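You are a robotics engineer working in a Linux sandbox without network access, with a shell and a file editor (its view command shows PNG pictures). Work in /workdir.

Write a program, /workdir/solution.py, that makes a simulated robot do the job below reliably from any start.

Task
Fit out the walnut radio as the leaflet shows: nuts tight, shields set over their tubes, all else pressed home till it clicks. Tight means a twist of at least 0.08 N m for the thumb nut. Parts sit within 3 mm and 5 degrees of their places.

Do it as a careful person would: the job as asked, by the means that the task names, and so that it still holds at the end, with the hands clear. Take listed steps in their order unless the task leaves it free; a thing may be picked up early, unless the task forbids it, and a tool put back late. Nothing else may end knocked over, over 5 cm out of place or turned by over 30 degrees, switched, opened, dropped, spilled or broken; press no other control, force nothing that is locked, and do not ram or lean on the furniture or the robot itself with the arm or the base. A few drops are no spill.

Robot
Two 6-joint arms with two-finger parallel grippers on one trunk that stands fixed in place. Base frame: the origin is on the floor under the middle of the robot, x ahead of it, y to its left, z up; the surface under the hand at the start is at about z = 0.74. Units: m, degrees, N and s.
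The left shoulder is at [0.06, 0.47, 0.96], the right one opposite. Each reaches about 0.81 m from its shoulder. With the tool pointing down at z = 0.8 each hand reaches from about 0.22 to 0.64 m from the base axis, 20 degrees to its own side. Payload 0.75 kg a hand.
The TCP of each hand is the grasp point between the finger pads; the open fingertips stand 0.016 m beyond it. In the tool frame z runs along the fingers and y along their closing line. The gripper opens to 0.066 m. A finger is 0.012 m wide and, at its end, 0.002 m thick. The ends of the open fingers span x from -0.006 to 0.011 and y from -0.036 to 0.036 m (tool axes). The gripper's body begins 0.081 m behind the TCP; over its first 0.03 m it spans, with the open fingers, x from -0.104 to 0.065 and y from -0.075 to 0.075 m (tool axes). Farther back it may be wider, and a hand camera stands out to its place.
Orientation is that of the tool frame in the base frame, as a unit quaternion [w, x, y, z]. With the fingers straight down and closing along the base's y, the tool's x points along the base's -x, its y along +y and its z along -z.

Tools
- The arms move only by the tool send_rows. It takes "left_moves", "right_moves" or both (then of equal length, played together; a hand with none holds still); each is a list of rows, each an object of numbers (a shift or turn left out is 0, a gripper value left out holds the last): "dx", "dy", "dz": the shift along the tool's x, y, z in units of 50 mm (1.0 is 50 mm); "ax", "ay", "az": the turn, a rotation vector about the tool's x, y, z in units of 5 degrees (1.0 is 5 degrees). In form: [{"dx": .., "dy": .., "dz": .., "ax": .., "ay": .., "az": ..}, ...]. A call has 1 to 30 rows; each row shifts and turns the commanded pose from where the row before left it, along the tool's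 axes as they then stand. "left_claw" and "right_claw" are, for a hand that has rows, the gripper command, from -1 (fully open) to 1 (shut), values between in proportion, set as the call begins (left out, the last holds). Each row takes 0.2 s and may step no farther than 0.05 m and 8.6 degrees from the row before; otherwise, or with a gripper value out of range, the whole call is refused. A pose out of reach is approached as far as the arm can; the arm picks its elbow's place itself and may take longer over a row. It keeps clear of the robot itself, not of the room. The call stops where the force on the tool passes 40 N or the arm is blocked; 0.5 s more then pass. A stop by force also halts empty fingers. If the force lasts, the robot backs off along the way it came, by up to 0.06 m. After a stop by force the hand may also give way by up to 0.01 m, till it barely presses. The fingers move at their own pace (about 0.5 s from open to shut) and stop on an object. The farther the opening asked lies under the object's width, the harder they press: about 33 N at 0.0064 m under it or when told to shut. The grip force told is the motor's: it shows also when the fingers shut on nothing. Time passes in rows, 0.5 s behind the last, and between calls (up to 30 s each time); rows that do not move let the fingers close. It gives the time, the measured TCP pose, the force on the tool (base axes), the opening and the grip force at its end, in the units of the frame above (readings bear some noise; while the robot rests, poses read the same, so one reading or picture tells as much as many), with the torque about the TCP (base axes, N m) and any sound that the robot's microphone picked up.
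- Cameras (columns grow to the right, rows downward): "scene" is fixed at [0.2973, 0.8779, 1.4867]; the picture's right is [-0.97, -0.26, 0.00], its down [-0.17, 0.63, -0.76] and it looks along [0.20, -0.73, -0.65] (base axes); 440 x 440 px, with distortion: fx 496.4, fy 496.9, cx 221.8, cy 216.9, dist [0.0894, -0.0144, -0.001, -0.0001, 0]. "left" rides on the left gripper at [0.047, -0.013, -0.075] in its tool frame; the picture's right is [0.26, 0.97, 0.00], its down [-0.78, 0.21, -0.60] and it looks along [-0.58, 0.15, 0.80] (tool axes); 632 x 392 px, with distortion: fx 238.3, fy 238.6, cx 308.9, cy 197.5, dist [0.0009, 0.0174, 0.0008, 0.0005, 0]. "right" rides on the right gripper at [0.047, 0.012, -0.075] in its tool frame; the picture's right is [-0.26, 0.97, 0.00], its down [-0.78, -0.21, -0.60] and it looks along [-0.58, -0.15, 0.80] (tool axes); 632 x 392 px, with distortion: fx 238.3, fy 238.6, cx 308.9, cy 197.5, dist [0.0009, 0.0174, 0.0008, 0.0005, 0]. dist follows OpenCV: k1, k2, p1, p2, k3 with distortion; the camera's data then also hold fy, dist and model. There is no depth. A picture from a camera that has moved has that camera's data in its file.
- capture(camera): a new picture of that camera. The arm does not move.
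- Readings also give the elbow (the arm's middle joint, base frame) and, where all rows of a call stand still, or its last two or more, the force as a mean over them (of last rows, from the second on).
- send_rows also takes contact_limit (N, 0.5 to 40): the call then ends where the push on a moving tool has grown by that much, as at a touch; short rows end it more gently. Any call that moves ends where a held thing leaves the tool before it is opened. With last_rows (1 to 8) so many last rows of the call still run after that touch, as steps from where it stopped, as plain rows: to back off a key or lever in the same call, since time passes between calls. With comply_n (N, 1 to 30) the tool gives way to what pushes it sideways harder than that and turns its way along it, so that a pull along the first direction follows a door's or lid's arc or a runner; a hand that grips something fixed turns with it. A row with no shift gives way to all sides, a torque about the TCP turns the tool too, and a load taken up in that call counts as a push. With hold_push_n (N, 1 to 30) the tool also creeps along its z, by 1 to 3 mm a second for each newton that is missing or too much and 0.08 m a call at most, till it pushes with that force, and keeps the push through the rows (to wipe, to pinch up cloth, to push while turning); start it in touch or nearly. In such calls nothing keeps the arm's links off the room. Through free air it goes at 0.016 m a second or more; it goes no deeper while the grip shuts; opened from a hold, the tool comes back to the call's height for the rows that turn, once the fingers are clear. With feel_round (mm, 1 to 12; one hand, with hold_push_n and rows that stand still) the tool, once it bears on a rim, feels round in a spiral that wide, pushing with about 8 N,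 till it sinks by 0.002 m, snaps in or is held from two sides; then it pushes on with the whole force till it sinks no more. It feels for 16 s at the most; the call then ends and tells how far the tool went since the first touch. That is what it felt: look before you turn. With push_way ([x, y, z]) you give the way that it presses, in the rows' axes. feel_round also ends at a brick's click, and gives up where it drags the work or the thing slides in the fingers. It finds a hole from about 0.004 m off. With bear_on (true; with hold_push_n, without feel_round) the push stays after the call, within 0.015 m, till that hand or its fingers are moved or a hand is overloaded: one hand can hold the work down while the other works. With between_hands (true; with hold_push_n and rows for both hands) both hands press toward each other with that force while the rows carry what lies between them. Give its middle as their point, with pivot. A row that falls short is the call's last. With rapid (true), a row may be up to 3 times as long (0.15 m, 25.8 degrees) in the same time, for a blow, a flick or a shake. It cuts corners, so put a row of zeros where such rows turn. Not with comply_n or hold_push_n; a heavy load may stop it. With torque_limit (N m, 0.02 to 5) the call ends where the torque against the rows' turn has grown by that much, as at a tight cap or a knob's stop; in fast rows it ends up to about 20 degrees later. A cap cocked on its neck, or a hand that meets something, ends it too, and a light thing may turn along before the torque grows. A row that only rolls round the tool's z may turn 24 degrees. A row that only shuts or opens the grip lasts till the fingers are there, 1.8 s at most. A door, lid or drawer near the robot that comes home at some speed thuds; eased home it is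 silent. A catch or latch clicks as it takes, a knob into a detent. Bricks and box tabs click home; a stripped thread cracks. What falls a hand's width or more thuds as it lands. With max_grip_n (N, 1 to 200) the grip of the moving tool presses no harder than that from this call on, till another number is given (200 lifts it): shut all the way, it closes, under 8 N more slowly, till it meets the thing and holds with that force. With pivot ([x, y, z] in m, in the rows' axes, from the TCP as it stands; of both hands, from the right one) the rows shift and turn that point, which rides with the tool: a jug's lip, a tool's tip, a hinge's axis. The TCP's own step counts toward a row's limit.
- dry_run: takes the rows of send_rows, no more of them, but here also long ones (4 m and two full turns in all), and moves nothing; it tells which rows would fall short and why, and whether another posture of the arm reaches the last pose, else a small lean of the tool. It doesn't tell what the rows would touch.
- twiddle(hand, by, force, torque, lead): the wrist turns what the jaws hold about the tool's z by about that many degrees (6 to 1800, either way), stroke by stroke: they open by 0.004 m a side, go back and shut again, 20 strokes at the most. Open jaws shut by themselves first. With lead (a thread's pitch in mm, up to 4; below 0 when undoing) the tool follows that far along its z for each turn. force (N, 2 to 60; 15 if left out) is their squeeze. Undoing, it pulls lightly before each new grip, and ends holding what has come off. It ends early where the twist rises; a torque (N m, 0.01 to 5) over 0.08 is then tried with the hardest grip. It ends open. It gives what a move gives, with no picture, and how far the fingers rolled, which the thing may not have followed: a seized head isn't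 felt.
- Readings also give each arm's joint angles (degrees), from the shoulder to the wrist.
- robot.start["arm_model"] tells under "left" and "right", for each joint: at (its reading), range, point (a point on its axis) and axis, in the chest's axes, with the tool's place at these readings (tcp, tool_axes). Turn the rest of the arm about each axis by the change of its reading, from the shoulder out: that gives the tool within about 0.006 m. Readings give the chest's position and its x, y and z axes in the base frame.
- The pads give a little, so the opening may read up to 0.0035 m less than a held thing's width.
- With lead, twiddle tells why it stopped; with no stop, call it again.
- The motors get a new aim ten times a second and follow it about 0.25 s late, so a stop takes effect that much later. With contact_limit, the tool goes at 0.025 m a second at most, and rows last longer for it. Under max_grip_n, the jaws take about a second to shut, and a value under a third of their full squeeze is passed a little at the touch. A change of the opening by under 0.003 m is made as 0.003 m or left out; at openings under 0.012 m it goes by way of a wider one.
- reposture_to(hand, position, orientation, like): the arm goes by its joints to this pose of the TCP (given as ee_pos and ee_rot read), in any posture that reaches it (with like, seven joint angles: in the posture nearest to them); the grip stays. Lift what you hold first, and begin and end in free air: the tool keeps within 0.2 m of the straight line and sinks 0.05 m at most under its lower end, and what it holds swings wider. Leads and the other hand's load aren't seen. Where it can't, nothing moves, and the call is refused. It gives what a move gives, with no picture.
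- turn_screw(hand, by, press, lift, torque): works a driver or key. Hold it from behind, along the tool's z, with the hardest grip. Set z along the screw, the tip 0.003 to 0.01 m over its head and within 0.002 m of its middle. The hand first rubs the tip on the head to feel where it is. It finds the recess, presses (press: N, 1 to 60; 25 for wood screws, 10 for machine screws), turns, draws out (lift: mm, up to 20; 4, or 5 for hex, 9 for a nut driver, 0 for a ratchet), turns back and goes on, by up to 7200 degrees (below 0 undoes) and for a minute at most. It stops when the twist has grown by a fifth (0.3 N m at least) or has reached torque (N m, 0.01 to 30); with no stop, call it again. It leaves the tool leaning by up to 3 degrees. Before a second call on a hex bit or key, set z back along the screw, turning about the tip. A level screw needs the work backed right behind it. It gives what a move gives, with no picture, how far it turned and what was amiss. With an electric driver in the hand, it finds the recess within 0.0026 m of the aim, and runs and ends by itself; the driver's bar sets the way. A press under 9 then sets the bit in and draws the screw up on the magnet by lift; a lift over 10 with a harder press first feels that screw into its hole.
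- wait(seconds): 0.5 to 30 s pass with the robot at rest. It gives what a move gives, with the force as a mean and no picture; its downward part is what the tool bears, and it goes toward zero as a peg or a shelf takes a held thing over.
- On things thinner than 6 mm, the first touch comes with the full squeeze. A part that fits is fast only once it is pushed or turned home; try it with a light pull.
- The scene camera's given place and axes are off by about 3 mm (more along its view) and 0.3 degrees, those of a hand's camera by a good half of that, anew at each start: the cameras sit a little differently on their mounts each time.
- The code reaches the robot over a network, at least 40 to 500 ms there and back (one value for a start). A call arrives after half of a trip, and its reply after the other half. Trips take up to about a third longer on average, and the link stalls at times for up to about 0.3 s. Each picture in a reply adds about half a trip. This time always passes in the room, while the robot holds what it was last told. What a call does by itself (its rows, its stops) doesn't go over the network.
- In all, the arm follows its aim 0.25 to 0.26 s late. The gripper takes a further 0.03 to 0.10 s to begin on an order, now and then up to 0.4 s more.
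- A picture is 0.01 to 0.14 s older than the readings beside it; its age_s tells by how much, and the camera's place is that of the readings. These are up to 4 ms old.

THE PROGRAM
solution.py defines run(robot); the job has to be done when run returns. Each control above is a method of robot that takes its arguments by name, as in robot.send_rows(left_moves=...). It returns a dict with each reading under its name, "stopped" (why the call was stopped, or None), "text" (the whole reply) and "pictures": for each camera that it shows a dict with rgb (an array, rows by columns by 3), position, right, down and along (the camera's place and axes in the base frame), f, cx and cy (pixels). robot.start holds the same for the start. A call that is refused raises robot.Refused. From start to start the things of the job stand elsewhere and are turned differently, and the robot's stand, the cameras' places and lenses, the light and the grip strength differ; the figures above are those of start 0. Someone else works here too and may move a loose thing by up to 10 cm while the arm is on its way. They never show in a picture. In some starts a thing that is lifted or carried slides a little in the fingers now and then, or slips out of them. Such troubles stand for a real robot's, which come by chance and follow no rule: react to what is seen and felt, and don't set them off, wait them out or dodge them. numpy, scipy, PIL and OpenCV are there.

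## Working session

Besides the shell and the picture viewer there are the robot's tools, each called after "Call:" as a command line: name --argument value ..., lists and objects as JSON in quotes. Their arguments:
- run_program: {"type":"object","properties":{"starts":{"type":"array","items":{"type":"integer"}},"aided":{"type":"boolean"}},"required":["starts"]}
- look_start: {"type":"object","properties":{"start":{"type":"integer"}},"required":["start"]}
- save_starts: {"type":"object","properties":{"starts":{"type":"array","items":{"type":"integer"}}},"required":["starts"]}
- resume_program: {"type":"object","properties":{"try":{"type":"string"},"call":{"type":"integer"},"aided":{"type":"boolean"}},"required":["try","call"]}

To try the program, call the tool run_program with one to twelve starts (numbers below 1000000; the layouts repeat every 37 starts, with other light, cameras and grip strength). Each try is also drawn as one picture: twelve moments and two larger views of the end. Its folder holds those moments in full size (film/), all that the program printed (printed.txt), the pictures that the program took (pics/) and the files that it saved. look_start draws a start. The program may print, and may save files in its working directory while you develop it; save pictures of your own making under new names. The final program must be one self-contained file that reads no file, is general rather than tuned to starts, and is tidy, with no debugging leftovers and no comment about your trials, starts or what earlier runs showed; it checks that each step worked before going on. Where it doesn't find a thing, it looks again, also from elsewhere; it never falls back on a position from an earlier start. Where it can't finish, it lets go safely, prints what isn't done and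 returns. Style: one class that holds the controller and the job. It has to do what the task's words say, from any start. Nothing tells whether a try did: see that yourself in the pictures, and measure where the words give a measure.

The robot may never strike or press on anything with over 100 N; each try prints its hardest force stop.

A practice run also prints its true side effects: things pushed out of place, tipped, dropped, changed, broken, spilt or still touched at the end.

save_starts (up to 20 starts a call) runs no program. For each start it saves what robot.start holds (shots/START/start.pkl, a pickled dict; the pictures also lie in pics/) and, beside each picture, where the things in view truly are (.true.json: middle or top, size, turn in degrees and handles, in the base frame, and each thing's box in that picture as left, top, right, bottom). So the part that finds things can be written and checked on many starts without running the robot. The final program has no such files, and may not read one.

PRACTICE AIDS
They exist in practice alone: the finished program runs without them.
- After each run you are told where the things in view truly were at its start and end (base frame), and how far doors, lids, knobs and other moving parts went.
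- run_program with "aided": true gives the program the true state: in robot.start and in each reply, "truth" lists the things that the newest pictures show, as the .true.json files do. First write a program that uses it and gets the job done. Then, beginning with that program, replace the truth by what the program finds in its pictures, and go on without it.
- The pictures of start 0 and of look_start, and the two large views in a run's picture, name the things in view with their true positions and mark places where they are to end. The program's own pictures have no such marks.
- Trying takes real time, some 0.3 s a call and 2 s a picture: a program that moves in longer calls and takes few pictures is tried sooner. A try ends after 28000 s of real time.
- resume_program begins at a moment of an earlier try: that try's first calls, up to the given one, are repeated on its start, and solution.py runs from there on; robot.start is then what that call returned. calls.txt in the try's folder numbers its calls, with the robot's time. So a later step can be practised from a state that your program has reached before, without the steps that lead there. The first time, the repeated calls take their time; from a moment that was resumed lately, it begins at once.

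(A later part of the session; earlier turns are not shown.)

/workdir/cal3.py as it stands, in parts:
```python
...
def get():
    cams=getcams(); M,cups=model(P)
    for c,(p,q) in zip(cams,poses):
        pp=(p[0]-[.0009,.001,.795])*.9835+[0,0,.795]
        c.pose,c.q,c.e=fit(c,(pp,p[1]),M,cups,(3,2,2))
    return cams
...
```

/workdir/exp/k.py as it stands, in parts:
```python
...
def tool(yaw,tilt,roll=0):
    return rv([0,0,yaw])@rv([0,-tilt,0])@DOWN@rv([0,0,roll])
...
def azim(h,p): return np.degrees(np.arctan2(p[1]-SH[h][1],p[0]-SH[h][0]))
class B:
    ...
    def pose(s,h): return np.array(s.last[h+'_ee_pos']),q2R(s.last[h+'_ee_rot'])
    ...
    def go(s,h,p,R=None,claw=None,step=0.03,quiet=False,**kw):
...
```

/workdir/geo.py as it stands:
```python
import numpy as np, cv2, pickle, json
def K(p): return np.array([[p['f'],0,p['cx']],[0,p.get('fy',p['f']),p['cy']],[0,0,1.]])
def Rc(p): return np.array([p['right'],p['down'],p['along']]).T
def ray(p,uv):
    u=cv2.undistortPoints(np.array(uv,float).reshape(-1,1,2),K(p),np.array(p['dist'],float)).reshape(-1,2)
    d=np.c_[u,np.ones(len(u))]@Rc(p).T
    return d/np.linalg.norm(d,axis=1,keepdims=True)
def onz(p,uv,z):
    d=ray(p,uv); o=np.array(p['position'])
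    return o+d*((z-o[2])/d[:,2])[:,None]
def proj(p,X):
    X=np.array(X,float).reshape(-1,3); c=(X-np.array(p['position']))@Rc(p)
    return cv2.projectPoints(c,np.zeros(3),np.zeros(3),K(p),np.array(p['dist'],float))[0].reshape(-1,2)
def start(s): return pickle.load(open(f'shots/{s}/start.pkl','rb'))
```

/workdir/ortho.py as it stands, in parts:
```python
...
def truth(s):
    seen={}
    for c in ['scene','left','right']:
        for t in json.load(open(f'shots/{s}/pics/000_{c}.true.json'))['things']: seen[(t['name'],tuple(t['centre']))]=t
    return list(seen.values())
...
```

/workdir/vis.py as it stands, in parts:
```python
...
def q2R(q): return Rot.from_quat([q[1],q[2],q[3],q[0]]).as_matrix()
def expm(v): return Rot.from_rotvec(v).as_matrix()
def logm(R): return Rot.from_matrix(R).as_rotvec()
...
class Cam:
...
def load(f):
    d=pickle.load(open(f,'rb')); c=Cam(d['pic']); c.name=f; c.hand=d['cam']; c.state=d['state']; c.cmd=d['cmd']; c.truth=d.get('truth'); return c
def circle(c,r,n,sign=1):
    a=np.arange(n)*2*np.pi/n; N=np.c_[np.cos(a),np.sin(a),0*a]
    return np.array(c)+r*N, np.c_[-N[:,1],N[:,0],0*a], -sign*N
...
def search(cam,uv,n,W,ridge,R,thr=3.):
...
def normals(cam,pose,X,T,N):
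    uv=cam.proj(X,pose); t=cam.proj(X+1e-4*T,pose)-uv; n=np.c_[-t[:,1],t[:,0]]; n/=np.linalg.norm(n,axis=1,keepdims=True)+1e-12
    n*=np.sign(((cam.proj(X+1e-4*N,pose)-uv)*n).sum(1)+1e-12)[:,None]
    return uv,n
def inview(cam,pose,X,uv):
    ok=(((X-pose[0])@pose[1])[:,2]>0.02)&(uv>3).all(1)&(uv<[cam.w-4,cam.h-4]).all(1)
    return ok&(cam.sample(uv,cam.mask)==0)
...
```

```bash
cd /workdir; cat exp/k.py - > solution.py <<'E'
def run(robot):
    b=B(robot); log=[]
    park={'left':[0.3,0.45,1.05],'right':[0.3,-0.45,1.05]}
    for h in park: b.go(h,park[h],tool(0,0),claw=-1,quiet=True)
    def rec(h,tag):
        log.append(dict(h=h,tag=tag,t=b.last['t'],cmd=b.cmd[h],pose=b.pose(h),qr=np.array(b.last[h+'_joint angles']),F=np.r_[b.last[h+'_ft_force'],b.last[h+'_wrist_torque']],w=b.last[h+'_gripper_width']))
    h='left'; p=np.array([0.55,0.08,0.95]); R=tool(azim(h,p),30)
    q=Rot.from_matrix(R).as_quat()
    b.last=robot.reposture_to(hand=h,position=list(p),orientation=[q[3],q[0],q[1],q[2]]); print(b.last['text']); b.cmd[h]=(p,R); rec(h,'rep')
    a=np.radians(azim(h,p)); ax={'t':np.array([-np.sin(a),np.cos(a),0]),'r':np.array([np.cos(a),np.sin(a),0]),'z':np.array([0,0,-1.])}
    for k,u in ax.items():
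        for rep in range(2):
            for s in list(range(1,11))+list(range(9,-1,-1)):
                b.go(h,p+u*s*(0.001 if k!='z' else 0.003),R,quiet=True); rec(h,k)
    for i in range(8): b.go(h,p,R,quiet=True); rec(h,'still')
    for rep in range(8):
        b.go(h,p+[0,0,0.03],R,quiet=True); b.go(h,p,R,quiet=True,step=0.03 if rep<4 else 0.003); rec(h,'down')
    print(robot.dry_run(left_moves=[{'dz':1}]*6)['text'])
    pickle.dump(log,open('log.pkl','wb'))
E
```

```text
(no output)
```

Call:
run_program --starts '[3]' --aided true

```text
start 3: the program ran to its end; ended at 193 s after 148 calls; force stops 0; side effects: none; picture: runs/007_start3/film.png
truly, at the start (base frame, m): walnut radio middle [0.565, 0.041, 0.78], turned -90.0 degrees; tube shield middle [0.557, 0.289, 0.79], turned -114.0 degrees; tube shield middle [0.632, 0.397, 0.79], turned -53.0 degrees; thumb nut middle [0.514, -0.289, 0.747], turned -106.0 degrees; thumb nut middle [0.415, -0.377, 0.747], turned -63.0 degrees; radio tube middle [0.381, 0.321, 0.791], turned -87.0 degrees; radio tube middle [0.451, 0.324, 0.791], turned -87.0 degrees; radio tube middle [0.384, 0.251, 0.791], turned -87.0 degrees; radio tube middle [0.454, 0.254, 0.791], turned -87.0 degrees; red coil middle [0.731, 0.392, 0.771], turned -59.0 degrees; green coil middle [0.413, 0.401, 0.771], turned -68.0 degrees; yellow coil middle [0.53, 0.413, 0.771], turned -82.0 degrees; tuning dial middle [0.391, -0.161, 0.752], turned -52.0 degrees; tuning dial middle [0.368, -0.26, 0.752], turned -67.0 degrees; small knob middle [0.467, -0.204, 0.752], turned -68.0 degrees; small knob middle [0.538, -0.168, 0.752], turned -83.0 degrees
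truly, at the end (base frame, m): walnut radio middle [0.565, 0.041, 0.78], turned -90.0 degrees; tube shield middle [0.557, 0.289, 0.79], turned -114.0 degrees; tube shield middle [0.632, 0.397, 0.79], turned -53.0 degrees; thumb nut middle [0.514, -0.289, 0.747], turned -106.0 degrees; thumb nut middle [0.415, -0.377, 0.747], turned -63.0 degrees; radio tube middle [0.381, 0.321, 0.791], turned -87.0 degrees; radio tube middle [0.451, 0.324, 0.791], turned -87.0 degrees; radio tube middle [0.384, 0.251, 0.791], turned -87.0 degrees; radio tube middle [0.454, 0.254, 0.791], turned -87.0 degrees; red coil middle [0.731, 0.392, 0.771], turned -59.0 degrees; green coil middle [0.413, 0.401, 0.771], turned -68.0 degrees; yellow coil middle [0.53, 0.413, 0.771], turned -82.0 degrees; tuning dial middle [0.391, -0.161, 0.752], turned -52.0 degrees; tuning dial middle [0.368, -0.26, 0.752], turned -67.0 degrees; small knob middle [0.467, -0.204, 0.752], turned -68.0 degrees; small knob middle [0.538, -0.168, 0.752], turned -83.0 degrees
t: 8.3
left_ee_pos: [0.5455, 0.0813, 0.9385]
left_ee_rot: [0.23, 0.321, 0.915, -0.081]
left_ft_force: [-5.8, 5.4, -1.6]
left_wrist_torque: [0.01, 0.1, 0.04]
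left_gripper_width: 0.066
left_finger_force: 0.1
left_joint angles: [38.7, 37.8, 0.0, 61.1, -0.1, 53.0, 0.1]
left_elbow: [0.24, 0.3259, 1.161]
right_ee_pos: [0.2988, -0.4507, 1.0475]
right_ee_rot: [0.002, 0.003, 1.0, 0.005]
right_ft_force: [3.1, 0.4, 1.2]
right_wrist_torque: [-0.02, -0.14, -0.02]
right_gripper_width: 0.066
right_finger_force: 0.0
right_joint angles: [4.1, -22.7, 0.0, 115.1, 0.6, 87.4, 4.4]
right_elbow: [-0.0008, -0.4739, 1.26]
chest position: [0.0001, -0.0001, 0.9602]
chest axes: [[1.0, -0.0001, 0.0], [0.0001, 1.0, 0.0], [0.0, 0.0, 1.0]]
left hand would fall short: row 4, 5, 6 (row 4: joint 2 at its end (1 is at the shoulder); short by 0.045 m and 0.0 degrees; no clear posture reaches the last pose from here)
```

```bash
cd /workdir; cat > /tmp/t.py <<'E'
import sys,glob; sys.path.insert(0,'exp')
from k import *
np.set_printoptions(precision=1,suppress=True,linewidth=250)
L=pickle.load(open(sorted(glob.glob('runs/*/log.pkl'))[-1],'rb'))
p=L[0]['cmd'][0]; a=np.radians(azim('left',p)); A=np.array([[np.cos(a),np.sin(a),0],[-np.sin(a),np.cos(a),0],[0,0,1]])
for tag in ('rep','t','r','z','still','down'):
    l=[x for x in L if x['tag']==tag]; P=np.array([A@(x['pose'][0]-p) for x in l])*1e3
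    print(tag)
    for i in range(3): print(' ','rtz'[i],' '.join('%5.1f'%v for v in P[:,i]))
E
python3 /tmp/t.py
```

```text
rep
  r  -4.3
  t  -1.8
  z -11.5
t
  r  -3.8  -3.9  -3.7  -3.0  -2.9  -2.7  -2.4  -2.3  -2.6  -2.0  -2.1  -2.2  -2.1  -2.1  -2.4  -2.3  -2.3  -2.2  -2.1  -2.0  -2.0  -2.0  -2.0  -2.0  -2.0  -1.9  -2.0  -2.2  -2.1  -2.2  -2.2  -2.3  -2.3  -2.4  -2.3  -2.2  -2.1  -2.0  -2.0  -1.8
  t  -1.6  -0.1   1.6   1.8   2.8   4.1   5.0   5.7   6.5   7.7   7.8   7.8   7.8   7.8   6.8   6.0   5.2   4.2   3.2   2.2   2.1   2.1   2.1   2.1   2.2   2.9   4.9   5.4   7.1   8.2   8.4   8.3   8.3   7.5   7.0   6.3   4.1   4.0   3.0   2.1
  z -11.1 -10.8 -11.0 -10.6 -10.6 -10.6 -10.7 -10.8 -11.2 -11.0 -11.3 -11.5 -11.4 -11.5 -11.5 -11.4 -11.5 -11.6 -11.5 -11.6 -11.7 -11.8 -11.9 -11.9 -12.0 -12.3 -12.4 -12.5 -12.4 -12.7 -12.7 -12.9 -13.0 -12.9 -12.3 -12.2 -11.9 -12.0 -12.2 -12.2
r
  r  -1.8  -0.9  -0.2   0.9   0.8   2.6   2.9   4.2   6.1   7.2   7.3   6.5   5.3   4.7   3.7   2.3   1.1  -0.4  -0.9  -2.3  -2.4  -1.6  -1.5  -0.1   1.6   3.1   3.8   5.6   6.2   7.3   7.5   6.6   5.7   4.8   3.6   2.1   1.5   0.7  -0.7  -1.5
  t   1.5   1.6   1.5   1.3   1.3   1.2   1.2   1.0   1.2   1.2   1.2   1.1   0.9   0.9   0.9   1.1   0.7   0.5   0.5   0.7   0.6   0.5   0.6   0.6   0.6   0.4   0.3   0.4   0.5   0.5   0.4   0.4   0.3   0.4   0.3   0.3   0.3   0.4   0.4   0.2
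  z -12.3 -11.2 -11.0 -11.1 -10.9 -10.1 -10.0 -10.7 -10.7 -10.8 -10.7 -13.5 -16.5 -17.5 -20.0 -23.1 -26.1 -26.6 -26.1 -26.2 -26.0 -23.5 -22.7 -19.1 -15.5 -11.4 -11.3 -11.5 -11.4 -11.5 -11.4 -14.1 -16.1 -18.2 -20.7 -24.5 -25.6 -26.0 -26.8 -25.4
z
  r  -2.4  -2.2  -1.7  -2.2  -1.8  -2.2  -1.5  -2.0  -1.1  -1.1  -1.9  -3.6  -4.0  -4.8  -4.7  -4.2  -4.4  -4.4  -5.3  -4.7  -4.6  -3.1  -2.2  -2.4  -1.9  -2.5  -1.5  -1.9  -1.4  -1.0  -1.2  -3.2  -3.5  -4.1  -3.8  -3.4  -3.7  -3.9  -3.5  -3.8
  t   0.1   0.3   0.2   0.0  -0.0   0.3   0.3   0.2   0.0  -0.0   0.1  -0.0   0.1  -0.0   0.1  -0.0  -0.3   0.1  -0.1  -0.0  -0.1  -0.3   0.0  -0.0   0.0   0.1  -0.2   0.0  -0.1   0.1   0.1   0.0   0.0   0.0   0.1   0.1   0.1   0.1  -0.2   0.1
  z -28.2 -28.7 -29.7 -32.5 -32.7 -35.4 -35.6 -38.0 -38.1 -39.8 -40.7 -41.7 -40.8 -40.8 -38.3 -35.2 -34.4 -32.3 -31.5 -28.9 -28.4 -27.5 -27.3 -29.7 -30.2 -32.8 -32.5 -34.7 -34.8 -36.6 -37.1 -38.0 -36.8 -36.9 -33.8 -31.3 -30.6 -28.9 -26.1 -25.1
still
  r  -3.7  -3.5  -3.4  -3.3  -3.3  -3.1  -3.0  -2.9
  t   0.1   0.1  -0.0   0.0   0.1   0.1   0.2   0.1
  z -24.5 -24.0 -23.5 -23.1 -23.0 -22.7 -22.0 -21.7
down
  r  -1.1  -1.6  -1.4  -1.6  -1.4  -2.0  -1.9  -2.7
  t   0.3   0.1  -0.1  -0.1  -0.1  -0.1  -0.1   0.0
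  z -16.8 -16.1 -15.4 -15.7 -15.5 -16.8 -15.5 -16.9
```

```bash
cd /workdir; cat > cal4.py <<'E'
from cal3 import *
from geo import truth
cams=get(); o=np.array([.492,.038,0])
pickle.dump([(c.name,c.pose) for c in cams],open('poses3.pkl','wb'))
def fitcirc(c0,r,W,sign=1,ridge=False,Rs=(8,6,4,3,2,2)):
    v=np.r_[c0,r]
    for R in Rs:
        ms=[]
        for c in cams:
            X,T,N=circle(v[:3],v[3],30,sign); uv,n=normals(c,c.pose,X,T,N); ok=inview(c,c.pose,X,uv)
            if ok.sum()<28 or c.pose[0][2]<v[2]+.4*np.linalg.norm(c.pose[0]-v[:3]): continue
            off,st=search(c,uv,n,np.tile(W,(30,1)),np.full(30,ridge),R); ms.append((c,uv+off[:,None]*n,n,st>5))
        f=lambda v:np.concatenate([((c.proj(circle(v[:3],v[3],30)[0],c.pose)-q)*n).sum(1)[g] for c,q,n,g in ms])
        s=least_squares(f,v,loss='cauchy',f_scale=R/5,x_scale=1e-3); v=s.x
    return (v+np.r_[o,0])*1e3,len(ms),np.median(np.abs(s.fun))
for t in truth(1):
    c=np.array(t['centre'])-o+[.003,.003,0]
    if 'coil' in t['name']: print(t['name'],t['centre'],fitcirc([c[0],c[1],.797],.0125,COL[['red','green','yellow'].index(t['name'].split()[0])]))
    if 'shield' in t['name']: print(t['name'],t['centre'],fitcirc([c[0],c[1],.835],.007,GREY,-1))
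    if 'nut' in t['name']: print(t['name'],t['centre'],fitcirc([c[0],c[1],.749],.003,GREY,-1,Rs=(3,2,2)))
E
python3 cal4.py
```

```text
Traceback (most recent call last):
  File "/workdir/cal4.py", line 2, in <module>
    from geo import truth
ImportError: cannot import name 'truth' from 'geo' (/workdir/geo.py)
```

```bash
cd /workdir; sed -i 's/from geo import truth/from ortho import truth/' cal4.py; python3 cal4.py
```

```text
walnut radio [0.492, 0.038, 0.78] (array([495.9133,  41.2429, 747.8035,   1.6777]), 49, np.float64(0.31147117705337934))
tube shield [0.645, 0.237, 0.79] (array([648.2507, 236.2998, 834.8103,   6.2317]), 7, np.float64(0.11437881398671385))Traceback (most recent call last):
  File "/workdir/cal4.py", line 19, in <module>
    if 'shield' in t['name']: print(t['name'],t['centre'],fitcirc([c[0],c[1],.835],.007,GREY,-1))
                                                          ~~~~~~~^^^^^^^^^^^^^^^^^^^^^^^^^^^^^^^
  File "/workdir/cal4.py", line 14, in fitcirc
    s=least_squares(f,v,loss='cauchy',f_scale=R/5,x_scale=1e-3); v=s.x
    return func(*args, **kwargs)
    vector_fun = VectorFunction(
        fun_wrapped,
    ...<6 lines>...
        workers=workers
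    )
    self._update_fun()
    ~~~~~~~~~~~~~~~~^^
    self.f = self.fun_wrapped(xp_copy(self.x))
             ~~~~~~~~~~~~~~~~^^^^^^^^^^^^^^^^^
    return np.atleast_1d(self.fun(x))
                         ~~~~~~~~^^^
    return self.f(x, *self.args, **self.kwargs)
           ~~~~~~^^^^^^^^^^^^^^^^^^^^^^^^^^^^^^
  File "/workdir/cal4.py", line 13, in <lambda>
    f=lambda v:np.concatenate([((c.proj(circle(v[:3],v[3],30)[0],c.pose)-q)*n).sum(1)[g] for c,q,n,g in ms])
               ~~~~~~~~~~~~~~^^^^^^^^^^^^^^^^^^^^^^^^^^^^^^^^^^^^^^^^^^^^^^^^^^^^^^^^^^^^^^^^^^^^^^^^^^^^^^^
ValueError: need at least one array to concatenate
```

```bash
cd /workdir; cat > fing.py <<'E'
from vis import *
from geo import start
for s in range(0,20,4):
    d=start(s)
    for h in('left','right'):
        c=Cam(d['pictures'][h]); R=q2R(d[h+'_ee_rot']); print(s,h,np.round(R.T@(c.p-d[h+'_ee_pos'])*1e3,1),np.round(np.degrees(logm(R.T@c.R)),2),c.f,c.c,c.d)
data=[]
for s in(2,3):
    fs=sorted(glob.glob(f'runs/006_start{s}/p0*.pkl'))
    for k in range(6):
        cs=[load(fs[12+k]),load(fs[18+k])]; c=cs[1]; d=start(s); c0=Cam(d['pictures']['right']); R=q2R(d['right_ee_rot'])
        g=np.maximum(*[(x.img[...,0]-x.img[...,2]) for x in cs]); m=(g<11).astype('uint8')
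        m=cv2.morphologyEx(m,cv2.MORPH_OPEN,np.ones((3,3)))
        n,l=cv2.connectedComponents(1-m); big=[i for i in range(1,n) if l[0].tolist().count(i) or l[-1].tolist().count(i)]
        m=(~np.isin(l,big)).astype('uint8')
        data.append((c,(R.T@(c0.p-d['right_ee_pos']),R.T@c0.R),c.state['right_gripper_width'],m))
A=np.array([[.008,0,.016],[-.004,0,.016],[.002,.003,.016],[.028,0,-.055],[-.028,0,-.055],[.02,.028,-.04],[-.02,.028,-.04]])
Bq=np.array([[.022,0,-.05],[.022,.03,-.05],[.012,0,-.03],[.012,.03,-.03],[-.028,0,-.06],[-.028,.03,-.06],[0,0,-.07],[0,.03,-.07]])
def mask(c,pose,w,V):
    m=np.zeros((c.h,c.w),'uint8')
    for H in(V[:7],V[7:]):
        for sg in(1,-1):
            X=(H+[0,w/2,0])*[1,sg,1]; C=(X-pose[0])@pose[1]; uv=C[:,:2]/np.maximum(C[:,2:],.004)*c.f+c.c
            cv2.fillConvexPoly(m,cv2.convexHull(np.round(uv*8).astype('int32')),1,shift=3)
    return m
def cost(V,dd): 
    t=0
    for k,(c,pose,w,m) in enumerate(data):
        a=mask(c,(pose[0]+dd[k//6],pose[1]),w,V); W=np.exp(-np.hypot(*np.ogrid[-170:222,-309:323])/150) if k==0 and 'W' not in globals() else globals()['W']; globals()['W']=W
        t+=(W*(m>a)).sum()*2+(W*(a>m)).sum()
    return t
V=np.r_[A,Bq]; dd=np.zeros((2,3)); best=cost(V,dd)
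for st in(.004,.004,.002,.002,.001,.001,.0005,.0005):
    for arr in(V,dd):
      for i in range(len(arr)):
        for j in range(3):
            if arr is V and ((j==1 and i in(0,1,3,4)) or (j==2 and i in(0,1,2))): continue
            for sg in(1,-1):
                while 1:
                    arr[i,j]+=sg*st*(1 if arr is V else .25); v=cost(V,dd)+1e9*(dd**2).sum()
                    if v<best-1: best=v
                    else: arr[i,j]-=sg*st*(1 if arr is V else .25); break
    print(st,best)
print(np.round(V*1e3,1).tolist(),dd*1e3)
ims=[]
for k in (0,2,4,5,6,9):
    c,pose,w,m=data[k]; a=mask(c,(pose[0]+dd[k//6],pose[1]),w,V); im=((c.rgb/255.)**.6*255).astype('uint8')
    cv2.drawContours(im,cv2.findContours(a,cv2.RETR_LIST,cv2.CHAIN_APPROX_NONE)[0],-1,(0,255,255),1); ims.append(im[::-1,::-1,::-1])
cv2.imwrite('v/a.png',np.vstack([np.hstack(ims[:3]),np.hstack(ims[3:])]))
E
time python3 fing.py
```

```text
0 left [ 48.1 -12.8 -75.7] [-31.27 -23.97  72.36] [238.3 238.6] [308.9 197.5] [0.0009 0.0174 0.0008 0.0005 0.    ]
0 right [ 47.1  13.2 -75.8] [-25.64 -33.33 100.79] [238.3 238.6] [308.9 197.5] [0.0009 0.0174 0.0008 0.0005 0.    ]
4 left [ 47.  -12.  -75.2] [-31.18 -23.9   72.46] [238.3 238.6] [308.9 197.5] [0.0009 0.0174 0.0008 0.0005 0.    ]
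4 right [ 46.7  12.3 -75.5] [-25.63 -33.36 100.88] [238.3 238.6] [308.9 197.5] [0.0009 0.0174 0.0008 0.0005 0.    ]
8 left [ 47.4 -13.1 -75.6] [-31.14 -23.97  72.57] [238.3 238.6] [308.9 197.5] [0.0009 0.0174 0.0008 0.0005 0.    ]
8 right [ 47.4  13.1 -75.7] [-25.59 -33.45 100.94] [238.3 238.6] [308.9 197.5] [0.0009 0.0174 0.0008 0.0005 0.    ]
12 left [ 48.2 -13.2 -75.7] [-31.17 -23.88  72.35] [238.3 238.6] [308.9 197.5] [0.0009 0.0174 0.0008 0.0005 0.    ]
12 right [ 46.9  13.1 -75.7] [-25.65 -33.45 100.77] [238.3 238.6] [308.9 197.5] [0.0009 0.0174 0.0008 0.0005 0.    ]
16 left [ 46.  -12.4 -75.7] [-31.19 -23.9   72.27] [238.3 238.6] [308.9 197.5] [0.0009 0.0174 0.0008 0.0005 0.    ]
16 right [ 47.3  12.1 -75.3] [-25.71 -33.34 100.65] [238.3 238.6] [308.9 197.5] [0.0009 0.0174 0.0008 0.0005 0.    ]
0.004 101539.50663698018
0.004 94964.70392297852
0.002 91457.83463598092
0.002 89973.43787030956
0.001 85876.16601631937
0.001 83538.92880301872
0.0005 81589.58112493975
0.0005 80729.39242350856
[[6.0, 0.0, 16.0], [6.0, 0.0, 16.0], [-5.0, 4.0, 16.0], [-28.0, 0.0, -55.0], [-28.0, 0.0, -55.0], [3.5, 8.5, -29.5], [19.5, 7.0, -38.0], [-12.0, 3.5, 0.0], [26.5, 28.0, -50.5], [-20.0, 24.0, -30.0], [12.0, 26.5, -30.0], [-26.5, 8.5, -53.5], [-28.0, 30.0, -60.0], [-6.5, 16.0, -81.0], [13.0, 30.0, -72.0]] [[-1.25  -0.5   -0.25 ]
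 [ 0.375  0.25   0.25 ]]
real	0m15.398s
user	0m15.293s
sys	0m0.116s
```

View /workdir/v/a.png

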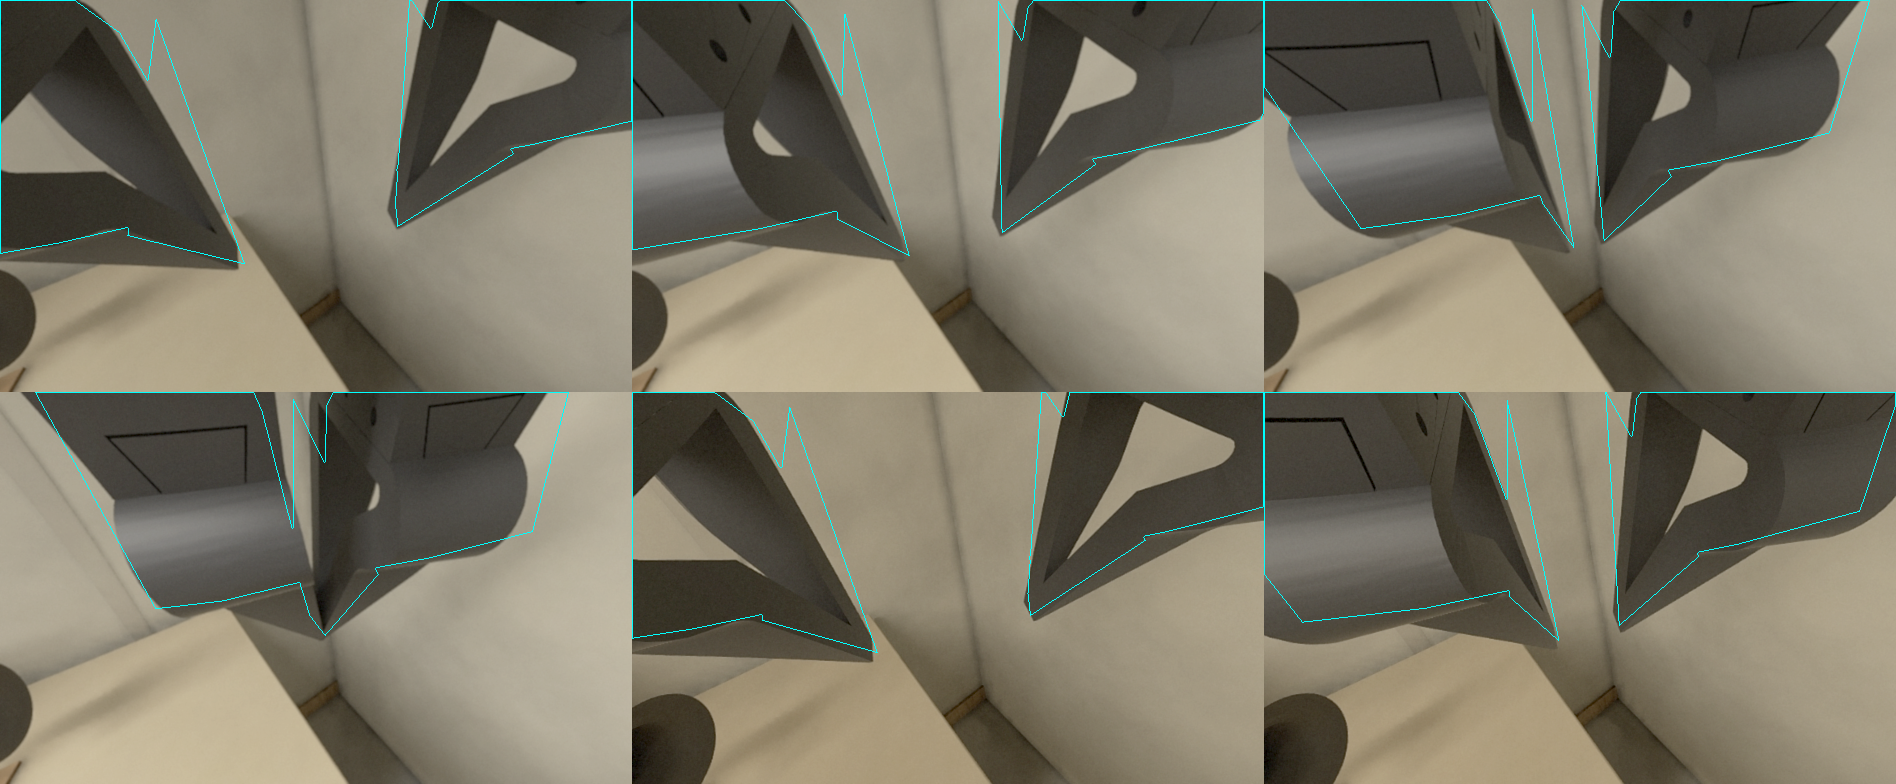

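```bash
cd /workdir; python3 - <<'E'
import re
s=open('fing.py').read()
s=s[:s.index('for s in range(0,20,4)')]+s[s.index('data=[]'):]
s=s.replace("m=(g<11).astype('uint8')","m=((g<11)|(np.maximum(*[x.img.mean(2) for x in cs])<72)).astype('uint8')")
s=s.replace("(R.T@(c0.p-d['right_ee_pos']),R.T@c0.R)","(np.array([.0471,.0127,-.0756]),expm(np.radians([-25.64,-33.38,100.8])))")
s=s.replace("A=np.array([[.008,0,.016],[-.004,0,.016],[.002,.003,.016],[.028,0,-.055],[-.028,0,-.055],[.02,.028,-.04],[-.02,.028,-.04]])","A=np.array([[.008,0,.016],[-.004,0,.016],[.008,.002,.016],[.02,0,-.04],[-.022,0,-.055],[.018,.02,-.035],[-.01,.02,-.04]])")
s=s.replace("Bq=np.array([[.022,0,-.05],[.022,.03,-.05],[.012,0,-.03],[.012,.03,-.03],[-.028,0,-.06],[-.028,.03,-.06],[0,0,-.07],[0,.03,-.07]])","Bq=np.array([[.022,0.005,-.05],[.022,.026,-.05],[.018,0.005,-.035],[.018,.026,-.035],[-.02,0.003,-.06],[-.02,.026,-.06],[0,0.005,-.07],[0,.026,-.07]])")
s=s.replace("(.004,.004,.002,.002,.001,.001,.0005,.0005)","(.001,.001,.001,.002,.001,.001,.0005,.0005,.0005,.0005)")
open('fing.py','w').write(s)
E
python3 fing.py | tail -3; python3 -c "
from vis import *
for f in sorted(glob.glob('runs/006_start2/p0*.pkl'))[::2]:
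    c=load(f); h=c.hand; R=q2R(c.state[h+'_ee_rot']); print(h,np.round(R.T@(c.p-c.state[h+'_ee_pos'])*1e3,1),np.round(np.degrees(logm(R.T@c.R)),2))
"
```

```text
0.0005 47777.31324086395
[[6.5, 0.0, 16.0], [-2.0, 0.0, 16.0], [8.0, 1.5, 16.0], [-11.0, 0.0, -41.0], [-12.5, 0.0, -44.0], [20.0, 23.0, -37.0], [0.0, 11.0, -40.0], [25.0, 5.5, -49.0], [28.0, 28.0, -49.0], [11.5, 3.5, -25.0], [18.0, 25.5, -34.5], [-28.0, 6.0, -44.0], [-20.0, 26.0, -60.0], [-16.5, 7.5, -76.5], [17.5, 27.0, -71.5]] [[ 0.25  -1.75   0.   ]
 [-0.25  -0.875  0.   ]]
left [ 46.5 -13.1 -76.1] [-30.97 -23.91  72.5 ]
left [ 46.5 -13.1 -75.8] [-30.98 -23.96  72.43]
left [ 46.7 -13.1 -75.7] [-31.07 -23.96  72.47]
left [ 46.5 -13.  -75.5] [-30.93 -23.88  72.42]
left [ 46.7 -13.1 -75.4] [-31.07 -23.92  72.46]
left [ 46.5 -13.2 -75.5] [-31.04 -23.87  72.38]
right [ 47.3  12.3 -75.1] [-25.58 -33.55 100.78]
right [ 47.2  12.3 -75.3] [-25.59 -33.44 100.78]
right [ 47.1  12.4 -75.5] [-25.43 -33.44 100.88]
right [ 47.4  12.  -75.5] [-25.59 -33.33 100.75]
right [ 46.9  11.9 -75.7] [-25.52 -33.41 100.64]
right [ 47.6  12.4 -75.7] [-25.54 -33.51 100.71]
```

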